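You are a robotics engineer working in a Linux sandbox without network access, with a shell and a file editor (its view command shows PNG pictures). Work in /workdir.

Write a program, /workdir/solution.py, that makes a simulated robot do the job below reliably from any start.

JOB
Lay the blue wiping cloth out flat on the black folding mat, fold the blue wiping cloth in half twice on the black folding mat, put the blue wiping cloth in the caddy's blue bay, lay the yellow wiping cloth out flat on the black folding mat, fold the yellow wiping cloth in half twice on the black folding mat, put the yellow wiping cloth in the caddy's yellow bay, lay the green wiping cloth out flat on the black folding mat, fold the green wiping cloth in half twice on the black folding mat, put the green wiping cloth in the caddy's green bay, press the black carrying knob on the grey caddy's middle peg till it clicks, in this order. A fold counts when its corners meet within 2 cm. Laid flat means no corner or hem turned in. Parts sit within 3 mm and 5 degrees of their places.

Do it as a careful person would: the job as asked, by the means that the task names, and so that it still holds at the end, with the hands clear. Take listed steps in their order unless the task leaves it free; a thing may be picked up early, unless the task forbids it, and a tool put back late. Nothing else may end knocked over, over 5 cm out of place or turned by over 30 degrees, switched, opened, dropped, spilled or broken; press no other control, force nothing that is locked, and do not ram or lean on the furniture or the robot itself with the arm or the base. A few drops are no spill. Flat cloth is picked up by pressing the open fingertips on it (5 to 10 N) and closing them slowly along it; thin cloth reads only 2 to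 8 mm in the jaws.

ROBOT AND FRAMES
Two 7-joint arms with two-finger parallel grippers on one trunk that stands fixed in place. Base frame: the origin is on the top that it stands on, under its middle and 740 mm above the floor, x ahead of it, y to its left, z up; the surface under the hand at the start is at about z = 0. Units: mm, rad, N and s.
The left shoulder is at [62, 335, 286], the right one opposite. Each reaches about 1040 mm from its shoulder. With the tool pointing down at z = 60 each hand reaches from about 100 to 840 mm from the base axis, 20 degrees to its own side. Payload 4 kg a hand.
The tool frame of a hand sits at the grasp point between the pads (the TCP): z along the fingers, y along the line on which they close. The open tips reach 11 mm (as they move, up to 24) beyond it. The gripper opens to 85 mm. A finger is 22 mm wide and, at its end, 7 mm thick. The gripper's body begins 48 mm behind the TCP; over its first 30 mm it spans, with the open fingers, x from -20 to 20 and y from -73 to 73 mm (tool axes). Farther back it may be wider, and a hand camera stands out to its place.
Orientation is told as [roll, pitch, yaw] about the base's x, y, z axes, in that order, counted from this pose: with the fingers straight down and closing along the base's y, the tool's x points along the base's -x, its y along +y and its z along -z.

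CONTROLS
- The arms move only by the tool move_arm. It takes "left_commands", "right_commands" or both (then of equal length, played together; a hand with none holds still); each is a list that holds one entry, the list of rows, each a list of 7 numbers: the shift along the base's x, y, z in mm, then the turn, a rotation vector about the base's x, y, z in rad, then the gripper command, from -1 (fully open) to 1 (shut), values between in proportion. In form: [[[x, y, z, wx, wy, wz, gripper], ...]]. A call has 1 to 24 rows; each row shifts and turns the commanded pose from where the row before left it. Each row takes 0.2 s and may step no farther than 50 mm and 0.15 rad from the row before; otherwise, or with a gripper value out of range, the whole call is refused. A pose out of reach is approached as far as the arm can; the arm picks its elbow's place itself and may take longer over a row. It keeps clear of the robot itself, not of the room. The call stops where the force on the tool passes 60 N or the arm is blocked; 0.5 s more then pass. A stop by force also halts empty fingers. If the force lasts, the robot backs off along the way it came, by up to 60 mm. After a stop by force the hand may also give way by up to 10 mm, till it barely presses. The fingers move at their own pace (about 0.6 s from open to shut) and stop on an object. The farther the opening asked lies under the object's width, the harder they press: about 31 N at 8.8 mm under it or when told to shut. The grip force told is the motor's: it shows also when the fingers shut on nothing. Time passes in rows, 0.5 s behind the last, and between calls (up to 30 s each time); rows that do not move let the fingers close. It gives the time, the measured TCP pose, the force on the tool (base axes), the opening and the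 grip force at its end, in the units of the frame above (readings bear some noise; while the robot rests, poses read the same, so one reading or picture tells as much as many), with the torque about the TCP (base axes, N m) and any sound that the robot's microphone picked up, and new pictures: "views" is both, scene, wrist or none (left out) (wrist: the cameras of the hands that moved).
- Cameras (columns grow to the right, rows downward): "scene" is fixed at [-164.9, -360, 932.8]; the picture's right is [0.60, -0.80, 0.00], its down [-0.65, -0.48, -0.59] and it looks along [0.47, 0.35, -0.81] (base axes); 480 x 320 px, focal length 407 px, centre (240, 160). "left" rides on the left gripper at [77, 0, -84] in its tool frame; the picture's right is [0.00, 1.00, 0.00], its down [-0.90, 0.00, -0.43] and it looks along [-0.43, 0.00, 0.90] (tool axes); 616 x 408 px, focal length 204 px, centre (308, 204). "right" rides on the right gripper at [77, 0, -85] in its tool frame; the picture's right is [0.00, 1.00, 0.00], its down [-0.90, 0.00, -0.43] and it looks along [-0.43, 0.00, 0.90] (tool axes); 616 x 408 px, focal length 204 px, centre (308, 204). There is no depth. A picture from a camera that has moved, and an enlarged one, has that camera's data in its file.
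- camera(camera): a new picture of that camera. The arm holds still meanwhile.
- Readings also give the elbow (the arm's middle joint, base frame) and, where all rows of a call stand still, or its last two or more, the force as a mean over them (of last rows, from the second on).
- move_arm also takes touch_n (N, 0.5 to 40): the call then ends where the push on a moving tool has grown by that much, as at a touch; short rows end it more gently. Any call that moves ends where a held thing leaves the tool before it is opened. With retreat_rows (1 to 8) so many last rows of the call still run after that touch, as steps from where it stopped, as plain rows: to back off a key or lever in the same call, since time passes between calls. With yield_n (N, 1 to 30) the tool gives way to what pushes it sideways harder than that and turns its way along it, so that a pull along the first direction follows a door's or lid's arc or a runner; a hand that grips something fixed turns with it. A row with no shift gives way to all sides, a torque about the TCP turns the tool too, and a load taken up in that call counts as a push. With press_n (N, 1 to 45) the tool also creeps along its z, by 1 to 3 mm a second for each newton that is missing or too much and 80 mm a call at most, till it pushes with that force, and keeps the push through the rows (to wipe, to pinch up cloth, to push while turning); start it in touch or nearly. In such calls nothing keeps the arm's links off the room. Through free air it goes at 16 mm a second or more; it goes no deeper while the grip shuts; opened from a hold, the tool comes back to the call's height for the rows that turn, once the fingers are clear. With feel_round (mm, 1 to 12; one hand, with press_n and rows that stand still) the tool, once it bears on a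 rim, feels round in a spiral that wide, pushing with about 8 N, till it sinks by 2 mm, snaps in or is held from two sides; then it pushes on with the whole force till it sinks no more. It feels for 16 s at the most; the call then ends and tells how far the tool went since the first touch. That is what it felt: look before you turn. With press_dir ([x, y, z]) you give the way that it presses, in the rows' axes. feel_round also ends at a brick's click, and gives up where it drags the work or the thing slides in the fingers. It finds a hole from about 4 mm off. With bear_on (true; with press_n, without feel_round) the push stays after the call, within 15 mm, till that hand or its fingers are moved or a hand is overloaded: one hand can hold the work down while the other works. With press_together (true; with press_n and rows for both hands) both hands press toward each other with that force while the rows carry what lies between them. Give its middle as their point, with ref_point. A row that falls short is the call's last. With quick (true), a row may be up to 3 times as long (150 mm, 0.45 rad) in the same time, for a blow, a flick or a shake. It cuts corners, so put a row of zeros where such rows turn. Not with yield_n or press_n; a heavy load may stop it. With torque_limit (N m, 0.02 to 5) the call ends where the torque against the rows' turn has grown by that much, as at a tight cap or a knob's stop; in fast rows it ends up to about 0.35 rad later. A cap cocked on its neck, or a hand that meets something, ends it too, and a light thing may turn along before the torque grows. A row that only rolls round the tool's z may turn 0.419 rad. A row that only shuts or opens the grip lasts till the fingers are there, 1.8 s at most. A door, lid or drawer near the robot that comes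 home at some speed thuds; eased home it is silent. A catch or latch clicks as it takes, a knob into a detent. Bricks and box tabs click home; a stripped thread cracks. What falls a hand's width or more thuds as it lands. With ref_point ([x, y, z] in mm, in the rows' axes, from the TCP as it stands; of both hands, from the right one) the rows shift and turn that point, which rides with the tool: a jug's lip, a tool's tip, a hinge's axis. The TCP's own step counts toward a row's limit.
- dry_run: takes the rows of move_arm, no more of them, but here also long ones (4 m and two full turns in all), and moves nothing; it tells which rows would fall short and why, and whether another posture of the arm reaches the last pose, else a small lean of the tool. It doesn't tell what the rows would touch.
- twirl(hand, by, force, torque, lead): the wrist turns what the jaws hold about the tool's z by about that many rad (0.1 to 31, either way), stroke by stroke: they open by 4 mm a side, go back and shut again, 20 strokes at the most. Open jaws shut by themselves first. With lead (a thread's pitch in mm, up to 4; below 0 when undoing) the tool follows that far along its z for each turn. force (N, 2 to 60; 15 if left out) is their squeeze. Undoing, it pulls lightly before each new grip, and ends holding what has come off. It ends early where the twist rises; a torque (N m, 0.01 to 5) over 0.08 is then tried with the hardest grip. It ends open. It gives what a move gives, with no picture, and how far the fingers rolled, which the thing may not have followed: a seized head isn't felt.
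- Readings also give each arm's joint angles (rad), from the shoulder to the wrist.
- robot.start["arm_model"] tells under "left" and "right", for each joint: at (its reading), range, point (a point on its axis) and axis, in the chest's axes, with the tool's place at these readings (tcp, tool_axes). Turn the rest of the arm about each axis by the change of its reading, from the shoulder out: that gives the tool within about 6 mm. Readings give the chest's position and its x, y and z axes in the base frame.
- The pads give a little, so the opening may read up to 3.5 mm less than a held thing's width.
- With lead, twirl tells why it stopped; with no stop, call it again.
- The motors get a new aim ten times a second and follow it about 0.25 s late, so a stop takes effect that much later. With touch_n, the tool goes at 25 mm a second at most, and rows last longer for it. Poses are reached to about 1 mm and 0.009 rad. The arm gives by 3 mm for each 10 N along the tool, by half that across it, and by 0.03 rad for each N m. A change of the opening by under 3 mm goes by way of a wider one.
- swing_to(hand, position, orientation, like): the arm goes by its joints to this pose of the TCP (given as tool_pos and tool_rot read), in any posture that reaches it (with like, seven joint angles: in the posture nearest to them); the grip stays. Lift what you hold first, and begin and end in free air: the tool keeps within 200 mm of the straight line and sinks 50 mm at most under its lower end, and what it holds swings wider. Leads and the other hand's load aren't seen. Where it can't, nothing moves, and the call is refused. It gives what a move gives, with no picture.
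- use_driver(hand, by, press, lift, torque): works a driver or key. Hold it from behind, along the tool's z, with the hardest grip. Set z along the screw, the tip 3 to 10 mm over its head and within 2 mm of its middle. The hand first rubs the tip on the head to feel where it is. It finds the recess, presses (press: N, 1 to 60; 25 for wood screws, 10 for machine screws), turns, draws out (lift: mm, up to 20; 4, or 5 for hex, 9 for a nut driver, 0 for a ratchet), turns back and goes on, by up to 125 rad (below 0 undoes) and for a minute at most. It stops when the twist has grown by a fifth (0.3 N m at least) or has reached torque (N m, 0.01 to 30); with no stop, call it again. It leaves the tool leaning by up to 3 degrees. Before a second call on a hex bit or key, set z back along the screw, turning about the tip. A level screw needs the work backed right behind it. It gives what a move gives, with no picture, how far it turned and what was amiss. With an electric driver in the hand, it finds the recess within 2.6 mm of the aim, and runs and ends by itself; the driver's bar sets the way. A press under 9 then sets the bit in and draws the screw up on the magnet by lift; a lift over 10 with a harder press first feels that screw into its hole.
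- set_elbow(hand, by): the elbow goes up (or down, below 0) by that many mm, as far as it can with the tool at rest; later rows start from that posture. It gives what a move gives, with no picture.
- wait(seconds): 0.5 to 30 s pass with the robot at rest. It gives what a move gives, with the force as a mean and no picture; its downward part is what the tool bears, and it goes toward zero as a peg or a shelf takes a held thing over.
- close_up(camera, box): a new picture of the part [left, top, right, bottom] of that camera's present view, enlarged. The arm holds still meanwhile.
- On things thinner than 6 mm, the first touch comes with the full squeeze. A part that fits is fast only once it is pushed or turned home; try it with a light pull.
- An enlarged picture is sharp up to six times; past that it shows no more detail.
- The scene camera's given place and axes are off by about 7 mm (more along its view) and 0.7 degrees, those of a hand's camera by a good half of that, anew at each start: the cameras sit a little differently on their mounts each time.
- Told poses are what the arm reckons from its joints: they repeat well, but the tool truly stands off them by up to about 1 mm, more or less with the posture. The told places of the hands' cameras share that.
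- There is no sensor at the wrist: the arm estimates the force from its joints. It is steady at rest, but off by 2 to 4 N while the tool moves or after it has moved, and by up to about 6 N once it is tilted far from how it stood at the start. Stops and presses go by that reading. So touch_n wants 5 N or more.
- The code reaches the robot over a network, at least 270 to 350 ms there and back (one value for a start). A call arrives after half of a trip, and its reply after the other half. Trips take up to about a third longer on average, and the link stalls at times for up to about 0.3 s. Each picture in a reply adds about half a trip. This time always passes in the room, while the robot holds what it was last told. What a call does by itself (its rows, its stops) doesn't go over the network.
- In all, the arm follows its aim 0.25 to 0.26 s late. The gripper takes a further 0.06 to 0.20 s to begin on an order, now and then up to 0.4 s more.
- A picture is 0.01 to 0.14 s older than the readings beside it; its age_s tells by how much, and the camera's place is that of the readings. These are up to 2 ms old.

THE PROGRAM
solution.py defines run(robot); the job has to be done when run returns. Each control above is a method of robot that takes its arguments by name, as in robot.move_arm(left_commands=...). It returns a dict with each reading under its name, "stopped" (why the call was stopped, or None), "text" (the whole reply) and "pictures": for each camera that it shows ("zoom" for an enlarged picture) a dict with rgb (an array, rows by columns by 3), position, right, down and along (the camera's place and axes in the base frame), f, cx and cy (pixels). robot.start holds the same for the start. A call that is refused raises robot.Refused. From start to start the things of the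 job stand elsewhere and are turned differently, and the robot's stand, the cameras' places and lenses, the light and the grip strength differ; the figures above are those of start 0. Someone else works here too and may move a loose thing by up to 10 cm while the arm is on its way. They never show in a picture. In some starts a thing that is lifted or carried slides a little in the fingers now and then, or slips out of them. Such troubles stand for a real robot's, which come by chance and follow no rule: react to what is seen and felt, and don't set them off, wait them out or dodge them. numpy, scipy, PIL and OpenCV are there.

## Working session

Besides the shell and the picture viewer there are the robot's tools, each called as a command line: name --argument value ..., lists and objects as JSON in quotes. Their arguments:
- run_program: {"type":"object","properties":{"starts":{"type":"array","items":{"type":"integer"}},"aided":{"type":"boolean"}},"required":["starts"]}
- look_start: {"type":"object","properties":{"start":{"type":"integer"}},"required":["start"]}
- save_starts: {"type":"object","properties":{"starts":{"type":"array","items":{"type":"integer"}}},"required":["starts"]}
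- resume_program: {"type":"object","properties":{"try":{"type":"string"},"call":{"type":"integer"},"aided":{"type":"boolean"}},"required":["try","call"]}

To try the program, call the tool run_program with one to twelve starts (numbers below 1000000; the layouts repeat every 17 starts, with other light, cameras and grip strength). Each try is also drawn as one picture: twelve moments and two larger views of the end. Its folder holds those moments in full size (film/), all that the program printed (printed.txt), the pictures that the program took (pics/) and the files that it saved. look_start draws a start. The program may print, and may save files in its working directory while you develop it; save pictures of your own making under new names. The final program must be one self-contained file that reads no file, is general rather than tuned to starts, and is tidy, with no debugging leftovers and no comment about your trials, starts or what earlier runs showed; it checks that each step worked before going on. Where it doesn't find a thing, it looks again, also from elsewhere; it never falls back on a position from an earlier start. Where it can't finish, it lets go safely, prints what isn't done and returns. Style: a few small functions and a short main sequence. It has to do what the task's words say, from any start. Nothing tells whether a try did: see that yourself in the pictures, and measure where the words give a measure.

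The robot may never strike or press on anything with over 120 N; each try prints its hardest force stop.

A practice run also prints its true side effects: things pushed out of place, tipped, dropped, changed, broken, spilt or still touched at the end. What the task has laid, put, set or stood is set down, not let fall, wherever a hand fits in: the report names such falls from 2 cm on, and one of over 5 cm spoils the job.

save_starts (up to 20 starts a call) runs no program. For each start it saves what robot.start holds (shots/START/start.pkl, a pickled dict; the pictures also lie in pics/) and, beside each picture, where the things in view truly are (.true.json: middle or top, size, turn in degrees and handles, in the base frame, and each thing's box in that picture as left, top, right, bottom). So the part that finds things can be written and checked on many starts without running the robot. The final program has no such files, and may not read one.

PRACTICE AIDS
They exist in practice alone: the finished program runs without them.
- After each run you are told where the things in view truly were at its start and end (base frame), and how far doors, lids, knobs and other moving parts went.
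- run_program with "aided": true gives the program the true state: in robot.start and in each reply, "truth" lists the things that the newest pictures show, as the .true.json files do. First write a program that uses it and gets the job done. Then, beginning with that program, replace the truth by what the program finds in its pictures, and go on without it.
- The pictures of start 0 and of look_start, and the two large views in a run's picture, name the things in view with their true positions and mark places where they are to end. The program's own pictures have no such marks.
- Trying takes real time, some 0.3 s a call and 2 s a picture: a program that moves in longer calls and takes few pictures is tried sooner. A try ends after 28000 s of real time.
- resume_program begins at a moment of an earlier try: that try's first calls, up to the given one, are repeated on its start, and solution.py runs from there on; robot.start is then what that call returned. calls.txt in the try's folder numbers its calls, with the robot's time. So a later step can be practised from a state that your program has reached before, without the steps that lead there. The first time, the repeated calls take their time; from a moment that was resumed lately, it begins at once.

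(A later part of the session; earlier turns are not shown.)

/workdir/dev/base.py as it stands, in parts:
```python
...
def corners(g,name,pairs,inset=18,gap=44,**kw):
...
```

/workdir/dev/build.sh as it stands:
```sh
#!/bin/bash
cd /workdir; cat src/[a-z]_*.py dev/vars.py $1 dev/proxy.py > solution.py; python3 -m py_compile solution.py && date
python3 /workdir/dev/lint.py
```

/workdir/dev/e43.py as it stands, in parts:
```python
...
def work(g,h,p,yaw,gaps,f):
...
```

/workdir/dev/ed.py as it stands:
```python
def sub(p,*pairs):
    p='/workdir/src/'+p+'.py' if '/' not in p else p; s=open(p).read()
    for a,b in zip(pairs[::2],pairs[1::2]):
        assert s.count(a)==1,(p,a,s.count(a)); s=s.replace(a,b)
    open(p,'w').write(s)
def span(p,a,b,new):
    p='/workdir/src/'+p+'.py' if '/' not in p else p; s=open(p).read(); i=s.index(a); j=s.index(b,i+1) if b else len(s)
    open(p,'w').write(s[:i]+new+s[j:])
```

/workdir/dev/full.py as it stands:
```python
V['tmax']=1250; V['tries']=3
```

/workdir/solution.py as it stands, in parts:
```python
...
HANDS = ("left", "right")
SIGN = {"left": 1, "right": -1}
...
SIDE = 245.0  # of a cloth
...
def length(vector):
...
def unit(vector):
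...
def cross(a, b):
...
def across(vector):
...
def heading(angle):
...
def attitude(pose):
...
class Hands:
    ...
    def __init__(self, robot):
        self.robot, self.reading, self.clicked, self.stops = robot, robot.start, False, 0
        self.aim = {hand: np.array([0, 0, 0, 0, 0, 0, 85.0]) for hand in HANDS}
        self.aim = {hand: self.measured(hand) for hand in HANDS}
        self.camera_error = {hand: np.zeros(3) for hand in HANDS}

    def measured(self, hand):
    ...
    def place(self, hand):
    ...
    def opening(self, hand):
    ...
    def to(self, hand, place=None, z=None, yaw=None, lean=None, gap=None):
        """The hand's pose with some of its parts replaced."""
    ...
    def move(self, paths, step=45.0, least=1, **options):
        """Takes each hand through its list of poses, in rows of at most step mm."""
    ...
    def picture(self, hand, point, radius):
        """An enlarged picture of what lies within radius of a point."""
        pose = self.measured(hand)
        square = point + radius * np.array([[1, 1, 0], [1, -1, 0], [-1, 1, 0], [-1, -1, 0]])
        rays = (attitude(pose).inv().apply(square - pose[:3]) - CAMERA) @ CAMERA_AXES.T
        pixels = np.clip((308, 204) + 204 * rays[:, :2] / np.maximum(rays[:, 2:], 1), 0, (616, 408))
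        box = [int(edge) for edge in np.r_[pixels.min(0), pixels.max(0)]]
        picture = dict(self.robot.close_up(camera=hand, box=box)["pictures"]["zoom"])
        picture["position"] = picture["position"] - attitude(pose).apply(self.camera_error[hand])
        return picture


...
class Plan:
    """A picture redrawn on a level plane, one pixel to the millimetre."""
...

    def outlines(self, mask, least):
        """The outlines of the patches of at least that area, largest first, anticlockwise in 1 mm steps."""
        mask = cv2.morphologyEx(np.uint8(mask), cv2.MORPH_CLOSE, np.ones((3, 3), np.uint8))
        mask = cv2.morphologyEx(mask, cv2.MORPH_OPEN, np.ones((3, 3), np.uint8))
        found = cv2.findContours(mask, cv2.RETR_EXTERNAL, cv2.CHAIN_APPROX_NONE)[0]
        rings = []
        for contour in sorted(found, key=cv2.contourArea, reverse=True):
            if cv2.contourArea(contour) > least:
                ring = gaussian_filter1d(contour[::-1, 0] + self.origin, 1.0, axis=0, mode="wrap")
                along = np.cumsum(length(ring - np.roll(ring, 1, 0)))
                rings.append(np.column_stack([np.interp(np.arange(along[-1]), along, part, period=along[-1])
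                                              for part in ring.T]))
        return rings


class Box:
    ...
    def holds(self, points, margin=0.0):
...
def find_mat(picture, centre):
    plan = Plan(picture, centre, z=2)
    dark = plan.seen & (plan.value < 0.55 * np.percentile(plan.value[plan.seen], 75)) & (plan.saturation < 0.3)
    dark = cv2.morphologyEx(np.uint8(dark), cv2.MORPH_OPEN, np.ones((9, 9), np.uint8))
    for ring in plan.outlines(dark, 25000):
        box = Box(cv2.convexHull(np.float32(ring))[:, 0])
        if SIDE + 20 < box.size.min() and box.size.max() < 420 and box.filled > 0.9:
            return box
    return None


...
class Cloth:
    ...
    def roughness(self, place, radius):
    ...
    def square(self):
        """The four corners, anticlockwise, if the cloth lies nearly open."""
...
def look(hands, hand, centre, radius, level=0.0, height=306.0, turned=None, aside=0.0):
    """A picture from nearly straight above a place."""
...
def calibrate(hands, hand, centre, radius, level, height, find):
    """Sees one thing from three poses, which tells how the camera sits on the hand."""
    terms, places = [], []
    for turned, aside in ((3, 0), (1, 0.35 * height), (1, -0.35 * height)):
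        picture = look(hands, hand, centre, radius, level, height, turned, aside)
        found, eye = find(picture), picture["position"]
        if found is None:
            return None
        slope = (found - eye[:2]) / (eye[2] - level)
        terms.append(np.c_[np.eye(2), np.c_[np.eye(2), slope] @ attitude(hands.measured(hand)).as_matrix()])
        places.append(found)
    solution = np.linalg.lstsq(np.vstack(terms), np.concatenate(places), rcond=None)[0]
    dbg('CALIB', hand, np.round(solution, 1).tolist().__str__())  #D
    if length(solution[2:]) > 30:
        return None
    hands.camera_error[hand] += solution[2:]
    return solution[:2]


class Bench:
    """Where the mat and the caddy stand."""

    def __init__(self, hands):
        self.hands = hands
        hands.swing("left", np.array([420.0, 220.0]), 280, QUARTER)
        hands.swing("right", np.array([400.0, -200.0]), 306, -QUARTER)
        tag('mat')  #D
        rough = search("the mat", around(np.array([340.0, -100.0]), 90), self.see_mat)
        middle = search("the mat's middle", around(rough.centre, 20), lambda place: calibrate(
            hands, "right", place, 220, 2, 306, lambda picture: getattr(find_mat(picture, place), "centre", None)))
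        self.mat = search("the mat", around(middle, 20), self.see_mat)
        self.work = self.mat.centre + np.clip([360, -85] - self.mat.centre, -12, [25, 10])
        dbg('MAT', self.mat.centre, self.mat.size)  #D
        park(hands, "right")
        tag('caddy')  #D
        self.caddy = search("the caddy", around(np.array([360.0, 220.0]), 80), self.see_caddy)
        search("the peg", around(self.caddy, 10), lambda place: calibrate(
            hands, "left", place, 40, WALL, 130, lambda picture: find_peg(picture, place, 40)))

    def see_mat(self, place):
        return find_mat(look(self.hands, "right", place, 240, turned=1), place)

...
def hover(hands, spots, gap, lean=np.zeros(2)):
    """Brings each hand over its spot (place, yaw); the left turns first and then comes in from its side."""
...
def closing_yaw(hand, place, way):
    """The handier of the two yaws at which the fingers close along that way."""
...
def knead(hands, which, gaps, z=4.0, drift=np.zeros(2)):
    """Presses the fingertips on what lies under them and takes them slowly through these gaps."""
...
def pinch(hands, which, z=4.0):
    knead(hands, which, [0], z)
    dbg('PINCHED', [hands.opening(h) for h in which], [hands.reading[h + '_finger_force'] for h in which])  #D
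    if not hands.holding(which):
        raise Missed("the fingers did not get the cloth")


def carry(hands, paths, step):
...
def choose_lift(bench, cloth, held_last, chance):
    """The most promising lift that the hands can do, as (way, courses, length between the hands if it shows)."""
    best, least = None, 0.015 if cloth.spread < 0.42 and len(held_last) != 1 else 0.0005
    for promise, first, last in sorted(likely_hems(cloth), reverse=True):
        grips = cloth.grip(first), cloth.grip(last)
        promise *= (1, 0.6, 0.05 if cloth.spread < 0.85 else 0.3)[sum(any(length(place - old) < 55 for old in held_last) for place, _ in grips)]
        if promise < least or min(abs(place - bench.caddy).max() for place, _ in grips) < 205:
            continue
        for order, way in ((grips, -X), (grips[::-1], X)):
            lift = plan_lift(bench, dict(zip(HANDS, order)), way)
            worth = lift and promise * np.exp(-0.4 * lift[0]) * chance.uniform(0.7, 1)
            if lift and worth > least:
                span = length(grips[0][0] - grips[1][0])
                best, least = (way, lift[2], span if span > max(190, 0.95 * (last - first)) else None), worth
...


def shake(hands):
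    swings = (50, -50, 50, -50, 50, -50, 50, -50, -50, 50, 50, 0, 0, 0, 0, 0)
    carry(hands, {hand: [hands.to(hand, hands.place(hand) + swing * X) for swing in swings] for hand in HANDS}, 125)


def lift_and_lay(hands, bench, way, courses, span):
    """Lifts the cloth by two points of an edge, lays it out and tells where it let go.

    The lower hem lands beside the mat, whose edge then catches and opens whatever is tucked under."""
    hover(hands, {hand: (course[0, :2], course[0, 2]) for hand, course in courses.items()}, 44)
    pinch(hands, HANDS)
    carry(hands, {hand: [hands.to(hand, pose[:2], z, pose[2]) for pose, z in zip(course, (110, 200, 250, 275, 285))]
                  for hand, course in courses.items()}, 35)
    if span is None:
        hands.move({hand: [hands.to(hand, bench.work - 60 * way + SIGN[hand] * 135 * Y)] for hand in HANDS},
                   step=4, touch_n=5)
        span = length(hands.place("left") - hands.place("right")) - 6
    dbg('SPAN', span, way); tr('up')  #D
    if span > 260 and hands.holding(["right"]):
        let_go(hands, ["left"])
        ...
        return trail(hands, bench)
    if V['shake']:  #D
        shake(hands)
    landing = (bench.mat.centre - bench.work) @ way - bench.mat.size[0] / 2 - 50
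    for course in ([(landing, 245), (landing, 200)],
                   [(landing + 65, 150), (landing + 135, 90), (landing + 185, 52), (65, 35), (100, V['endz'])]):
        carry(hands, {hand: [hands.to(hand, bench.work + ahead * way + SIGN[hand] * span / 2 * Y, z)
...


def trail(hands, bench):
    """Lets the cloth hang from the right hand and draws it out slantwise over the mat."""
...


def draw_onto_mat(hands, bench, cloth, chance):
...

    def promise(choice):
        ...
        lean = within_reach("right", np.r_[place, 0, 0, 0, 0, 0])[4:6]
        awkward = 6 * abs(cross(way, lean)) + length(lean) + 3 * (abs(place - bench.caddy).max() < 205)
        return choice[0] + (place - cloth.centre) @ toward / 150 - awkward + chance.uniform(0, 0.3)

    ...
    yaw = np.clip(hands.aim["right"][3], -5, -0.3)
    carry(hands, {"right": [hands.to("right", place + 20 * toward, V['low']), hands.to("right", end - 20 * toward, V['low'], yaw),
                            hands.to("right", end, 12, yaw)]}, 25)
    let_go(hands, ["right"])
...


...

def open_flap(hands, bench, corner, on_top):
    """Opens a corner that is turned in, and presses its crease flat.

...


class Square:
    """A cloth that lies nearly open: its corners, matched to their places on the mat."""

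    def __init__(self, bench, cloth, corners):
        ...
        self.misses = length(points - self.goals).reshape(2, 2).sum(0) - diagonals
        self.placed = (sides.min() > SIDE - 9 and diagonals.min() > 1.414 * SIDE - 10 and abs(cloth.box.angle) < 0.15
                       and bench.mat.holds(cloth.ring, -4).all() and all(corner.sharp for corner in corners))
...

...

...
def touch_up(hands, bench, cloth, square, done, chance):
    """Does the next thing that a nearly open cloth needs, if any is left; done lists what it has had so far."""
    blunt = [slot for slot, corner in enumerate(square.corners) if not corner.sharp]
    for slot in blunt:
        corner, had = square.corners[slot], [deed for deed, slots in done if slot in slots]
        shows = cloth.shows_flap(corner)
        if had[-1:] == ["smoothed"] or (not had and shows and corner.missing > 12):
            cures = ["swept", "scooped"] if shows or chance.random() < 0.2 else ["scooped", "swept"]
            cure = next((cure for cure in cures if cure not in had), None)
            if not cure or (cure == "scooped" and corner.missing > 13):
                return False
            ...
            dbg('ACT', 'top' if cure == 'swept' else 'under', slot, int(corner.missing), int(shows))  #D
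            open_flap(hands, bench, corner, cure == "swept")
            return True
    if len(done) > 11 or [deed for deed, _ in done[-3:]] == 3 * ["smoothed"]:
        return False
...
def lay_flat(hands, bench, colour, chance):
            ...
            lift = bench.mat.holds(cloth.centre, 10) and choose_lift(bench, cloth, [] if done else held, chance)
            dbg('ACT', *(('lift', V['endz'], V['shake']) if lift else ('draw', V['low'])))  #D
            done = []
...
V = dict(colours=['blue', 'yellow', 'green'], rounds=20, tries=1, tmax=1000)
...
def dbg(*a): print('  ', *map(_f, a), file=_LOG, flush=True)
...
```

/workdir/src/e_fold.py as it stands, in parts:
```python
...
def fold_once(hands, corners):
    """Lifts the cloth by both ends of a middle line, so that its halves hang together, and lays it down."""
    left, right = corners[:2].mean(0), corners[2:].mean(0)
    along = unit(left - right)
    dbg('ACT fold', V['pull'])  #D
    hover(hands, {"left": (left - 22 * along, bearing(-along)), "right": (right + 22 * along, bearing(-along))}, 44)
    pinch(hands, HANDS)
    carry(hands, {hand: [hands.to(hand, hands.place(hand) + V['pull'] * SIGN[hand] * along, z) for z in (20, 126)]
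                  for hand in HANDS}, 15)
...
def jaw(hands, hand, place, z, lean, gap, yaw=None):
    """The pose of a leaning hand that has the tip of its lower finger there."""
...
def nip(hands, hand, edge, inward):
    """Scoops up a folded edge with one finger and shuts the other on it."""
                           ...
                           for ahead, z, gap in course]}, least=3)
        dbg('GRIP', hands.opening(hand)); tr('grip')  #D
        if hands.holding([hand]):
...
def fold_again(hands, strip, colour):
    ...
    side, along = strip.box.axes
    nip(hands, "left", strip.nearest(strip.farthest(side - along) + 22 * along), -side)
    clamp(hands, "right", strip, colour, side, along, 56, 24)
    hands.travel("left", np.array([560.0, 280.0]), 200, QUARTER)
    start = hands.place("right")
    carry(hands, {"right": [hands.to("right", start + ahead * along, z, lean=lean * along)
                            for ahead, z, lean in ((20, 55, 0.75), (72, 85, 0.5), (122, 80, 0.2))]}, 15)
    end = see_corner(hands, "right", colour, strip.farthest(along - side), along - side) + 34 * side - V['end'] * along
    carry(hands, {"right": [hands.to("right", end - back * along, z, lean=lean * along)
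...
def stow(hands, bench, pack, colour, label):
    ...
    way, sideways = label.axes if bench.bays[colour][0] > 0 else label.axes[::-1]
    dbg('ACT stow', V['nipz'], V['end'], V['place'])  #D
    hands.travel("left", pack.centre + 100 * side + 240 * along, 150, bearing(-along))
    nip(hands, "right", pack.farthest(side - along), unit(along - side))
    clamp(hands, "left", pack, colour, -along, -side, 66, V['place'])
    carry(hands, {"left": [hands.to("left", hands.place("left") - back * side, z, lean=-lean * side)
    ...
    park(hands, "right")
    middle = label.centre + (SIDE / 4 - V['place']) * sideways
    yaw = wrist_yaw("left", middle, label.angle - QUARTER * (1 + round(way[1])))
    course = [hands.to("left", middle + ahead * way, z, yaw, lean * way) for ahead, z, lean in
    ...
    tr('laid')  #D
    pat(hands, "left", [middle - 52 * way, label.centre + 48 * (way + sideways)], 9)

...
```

View /workdir/v/a.png

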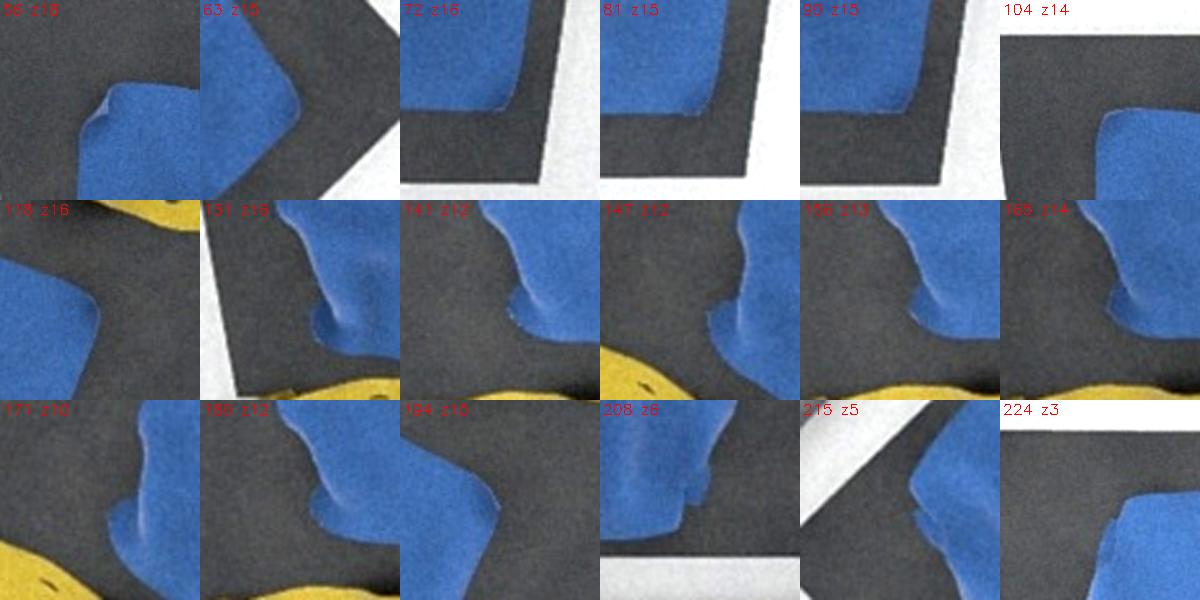

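```bash
cd /workdir; cp -r src src_bak_0345; python3 - <<'E'
exec(open('dev/ed.py').read())
sub('a_hands','''        self.camera_error = {hand: np.zeros(3) for hand in HANDS}
''','''        self.camera_error = {hand: np.zeros((2, 3)) for hand in HANDS}  # as it shows from afar, and more near by
''','''        picture["position"] = picture["position"] - attitude(pose).apply(self.camera_error[hand])
''','''        error = (1, np.interp(pose[2], (80, 306), (1, 0))) @ self.camera_error[hand]
        picture["position"] = picture["position"] - attitude(pose).apply(error)
''')
sub('b_see','''    def outlines(self, mask, least):''','''    def dark(self):
        return self.seen & (self.value < 0.55 * np.percentile(self.value[self.seen], 75)) & (self.saturation < 0.3)

    def outlines(self, mask, least):''','''    dark = plan.seen & (plan.value < 0.55 * np.percentile(plan.value[plan.seen], 75)) & (plan.saturation < 0.3)
    dark = cv2.morphologyEx(np.uint8(dark), cv2''','''    dark = cv2.morphologyEx(np.uint8(plan.dark()), cv2''')
sub('c_look','hands.camera_error[hand] += solution[2:]','hands.camera_error[hand][0] += solution[2:]','''class Bench:''','''def calibrate_near(hands, hand, mat):
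    """Sees a corner of the mat from near by, where a camera that sits askew errs otherwise than from afar."""
    corner = mat.centre + mat.size / 2 @ mat.axes
    plan = Plan(look(hands, hand, corner, 22, 2, 80, 1), corner, 22, z=2)
    for ring in plan.outlines(plan.dark(), 100)[:1]:
        miss = ring.max(0) - corner
        dbg('NEAR', miss, corner)  #D
        if length(miss) < 10:
            hands.camera_error[hand][1] += attitude(hands.measured(hand)).inv().apply([*miss, 0])


class Bench:''','''        dbg('MAT', self.mat.centre, self.mat.size)  #D
''','''        dbg('MAT', self.mat.centre, self.mat.size)  #D
        calibrate_near(hands, "right", self.mat)
''')
sub('d_cloth','''    knead(hands, which, [0], z)
''','''    knead(hands, which, [0], z)
    if any(5 < hands.opening(hand) < 10 for hand in which):
        dbg('THICK', [hands.opening(h) for h in which], [hands.reading[h + '_finger_force'] for h in which])  #D
        hands.move({hand: [hands.to(hand, hands.place(hand) + row % 2 * 1.5 * heading(hands.aim[hand][3]))
                           for row in range(10)] for hand in which}, press_n=5)
''','''def lift_and_lay(hands, bench, way, courses, span):
    """Lifts the cloth by two points of an edge, lays it out and tells where it let go.

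    The lower hem lands beside the mat, whose edge then catches and opens whatever is tucked under."""
    hover(hands, {hand: (course[0, :2], course[0, 2]) for hand, course in courses.items()}, 44)
    pinch(hands, HANDS)
''','''def hang_and_lay(hands, bench, way, courses, span):
    """Lifts the cloth that both hands hold by an edge, lays it out and tells where it let go.

    The lower hem lands beside the mat, whose edge then catches and opens whatever is tucked under."""
''','''    if V['shake']:  #D
        shake(hands)
''','''    shake(hands)
''',"V['endz'])]):","10)]):",'''def trail(hands, bench):''','''def lift_and_lay(hands, bench, way, courses, span):
    """Lays the cloth anew by two points; if one slips, the other hand draws it out rather than leave a heap."""
    hover(hands, {hand: (course[0, :2], course[0, 2]) for hand, course in courses.items()}, 44)
    pinch(hands, HANDS)
    try:
        return hang_and_lay(hands, bench, way, courses, span)
    except Missed:
        back = bench.work - (hands.place("left") + hands.place("right")) / 2
        hands.move({hand: [hands.to(hand, hands.place(hand) + back + 100 * np.sign(back[0]) * X, 25)]
                    for hand in HANDS if hands.aim[hand][6] < 1}, step=22)
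        raise


def trail(hands, bench):''','''    carry(hands, {"right": [hands.to("right", place + 20 * toward, V['low']), hands.to("right", end - 20 * toward, V['low'], yaw),
''','''    carry(hands, {"right": [hands.to("right", place + 20 * toward, 60), hands.to("right", end - 20 * toward, 60, yaw),
''','''        if promise < least or min(''','''        promise *= 0.2 ** sum(bench.straddles(*grip) for grip in grips)
        if promise < least or min(''','''        awkward = 6 * abs(cross(way, lean)) + length(lean) + 3 * (abs(place - bench.caddy).max() < 205)
''','''        awkward = (6 * abs(cross(way, lean)) + length(lean) + bench.straddles(place, way)
                   + 3 * (abs(place - bench.caddy).max() < 205))
''','sides.min() > SIDE - 9','sides.min() > SIDE - 11')
sub('c_look','''    def see_mat(self, place):''','''    def straddles(self, place, way):
        """Whether fingers that close across this way would jam the cloth against the mat's edge."""
        return self.mat.holds(place + 28 * across(way)) != self.mat.holds(place - 28 * across(way))

    def see_mat(self, place):''')
span('d_cloth','def open_flap','class Square','''def iron(hands, bench, cure, fold, inward, depth=0.0):
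    """Opens what is turned in or pleated at a point of the outline, and presses its crease flat.

    A flap on top is swept out by one finger while the other pins the cloth. A small one underneath is scooped up,
    and stays behind when the fingers open again. A pleat is spread along the hem."""
    hand = "left" if fold[1] > bench.work[1] + 60 else "right"
    yaw = closing_yaw(hand, fold, across(inward) if cure == "spread" else inward)
    if cure == "swept":
        hover(hands, {hand: (fold + (depth + 20) * inward, yaw)}, 0, -0.05 * inward)
        knead(hands, [hand], [min(2 * depth + 28, 80)], drift=-inward / 2)
    elif cure == "scooped":
        hover(hands, {hand: (fold + inward, yaw)}, 32)
        knead(hands, [hand], [8, 36])
    else:
        hover(hands, {hand: (fold + 8 * inward, yaw)}, 12)
        knead(hands, [hand], [56])
    hands.move({hand: [hands.to(hand, z=30)] + [hands.to(hand, fold, z, gap=0) for z in (30, 30, 9, 2, 2, 60)]},
               least=2)


''')
sub('d_cloth','''            open_flap(hands, bench, corner, cure == "swept")
''','''            iron(hands, bench, cure, corner.front, corner.inward, np.clip(corner.missing, 14, 30))
''','''    blunt = [slot for slot, corner in enumerate(square.corners) if not corner.sharp]
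''','''    blunt = [slot for slot, corner in enumerate(square.corners) if not corner.sharp]
    deeds, (depth, dent, inward) = [deed for deed, _ in done], square.dent
    if depth > 5.5 and cloth.spread > 0.96 and deeds[-1:] == ["smoothed"] and "spread" not in deeds:
        done.append(("spread", []))
        dbg('ACT spread', int(depth), cloth.roughness(dent, 25))  #D
        iron(hands, bench, "spread", dent, inward)
        return True
''','''[deed for deed, _ in done[-3:]] == 3''','''deeds[-3:] == 3''',"('lift', V['endz'], V['shake']) if lift else ('draw', V['low'])","('lift',) if lift else ('draw',)")
span('e_fold','def nip','        dbg(\'GRIP','''def nip(hands, hand, edge, inward, tilt):
    """Scoops up a folded edge with one finger and shuts the other on it; tilting keeps thick layers from shearing."""
    hover(hands, {hand: (edge, closing_yaw(hand, edge, inward))}, 30, 0.3 * inward)
    for deeper, height in ((0, 10), (5, 9), (10, 8), (15, 7)):
        course = ((-12, 25, 30, 0), (-12, 3.6, 30, 0), (3, 3.6, 30, 0), (3, 3.6, 30, 0), (9, height, 26, 0.5),
                  (12, height + 1, 22, 1), (14, height, 0, 1), (14, height, 0, 1))
        hands.move({hand: [jaw(hands, hand, edge + (ahead + deeper) * inward, z, (0.3 + part * tilt) * inward, gap)
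                           for ahead, z, gap, part in course]}, least=3)
''')
sub('e_fold','22 * along), -side)','22 * along), -side, 0)','unit(along - side))\n','unit(along - side), 0.6)\n',
'''    start = hands.place("right")
    carry(hands, {"right": [hands.to("right", start + ahead * along, z, lean=lean * along)
                            for ahead, z, lean in ((20, 55, 0.75), (72, 85, 0.5), (122, 80, 0.2))]}, 15)
''','''    carry(hands, {"right": [hands.to("right", hands.place("right") + ahead * along, z, lean=lean * along)
                            for ahead, z, lean in ((20, 55, 0.75), (72, 85, 0.5), (122, 80, 0.2), (148, 58, -0.2))]}, 15)
''',"+ 34 * side - V['end'] * along","+ 32 * side - 18 * along","66, V['place'])","66, 58)",
'''    middle = label.centre + (SIDE / 4 - V['place']) * sideways
''','''    middle = label.centre + 6 * way
''',"middle - 52 * way","middle - 54 * way","V['pull'] * SIGN","2 * SIGN","dbg('ACT fold', V['pull'])","dbg('ACT fold 2')","dbg('ACT stow', V['nipz'], V['end'], V['place'])","dbg('ACT stow')",
"left, right = corners[:2].mean(0), corners[2:].mean(0)","left, right = corners[:2].mean(0) - X / 2, corners[2:].mean(0) - X / 2")
E
sed -i 's/ - X \/ 2//g' src/e_fold.py; grep -n "V\[" src/* | cut -c1-120; echo "V['tmax']=1500; V['tries']=8" > dev/full.py; dev/build.sh dev/full.py; grep -n "def iron" -A3 solution.py | head; grep -n "class Square" solution.py; grep -n "def nip" -A16 solution.py | tail -9
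```

```text
src/d_cloth.py:325:    for _ in range(V['rounds']):
src/e_fold.py:200:    for _ in range(V['tries']):
src/f_knob.py:82:        for colour in V['colours']:
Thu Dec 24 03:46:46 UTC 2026
798:def iron(hands, bench, cure, fold, inward, depth=0.0):
799-    """Opens what is turned in or pleated at a point of the outline, and presses its crease flat.
800-
801-    A flap on top is swept out by one finger while the other pins the cloth. A small one underneath is scooped up,
818:class Square:
957-        dbg('GRIP', hands.opening(hand)); tr('grip')  #D
958-        if hands.holding([hand]):
959-            return
960-        let_go(hands, [hand], 30)
961-    raise Missed("the fingers did not get the fold")
962-
963-
964-def pat(hands, hand, places, z):
965-    """Presses the cloth down at these places with the shut fingers."""
```

```bash
cd /workdir; sed -i 's/(148, 58, -0.2)/(168, 58, -0.2)/' src/e_fold.py; dev/build.sh dev/full.py
```

```text
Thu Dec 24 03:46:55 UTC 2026
```

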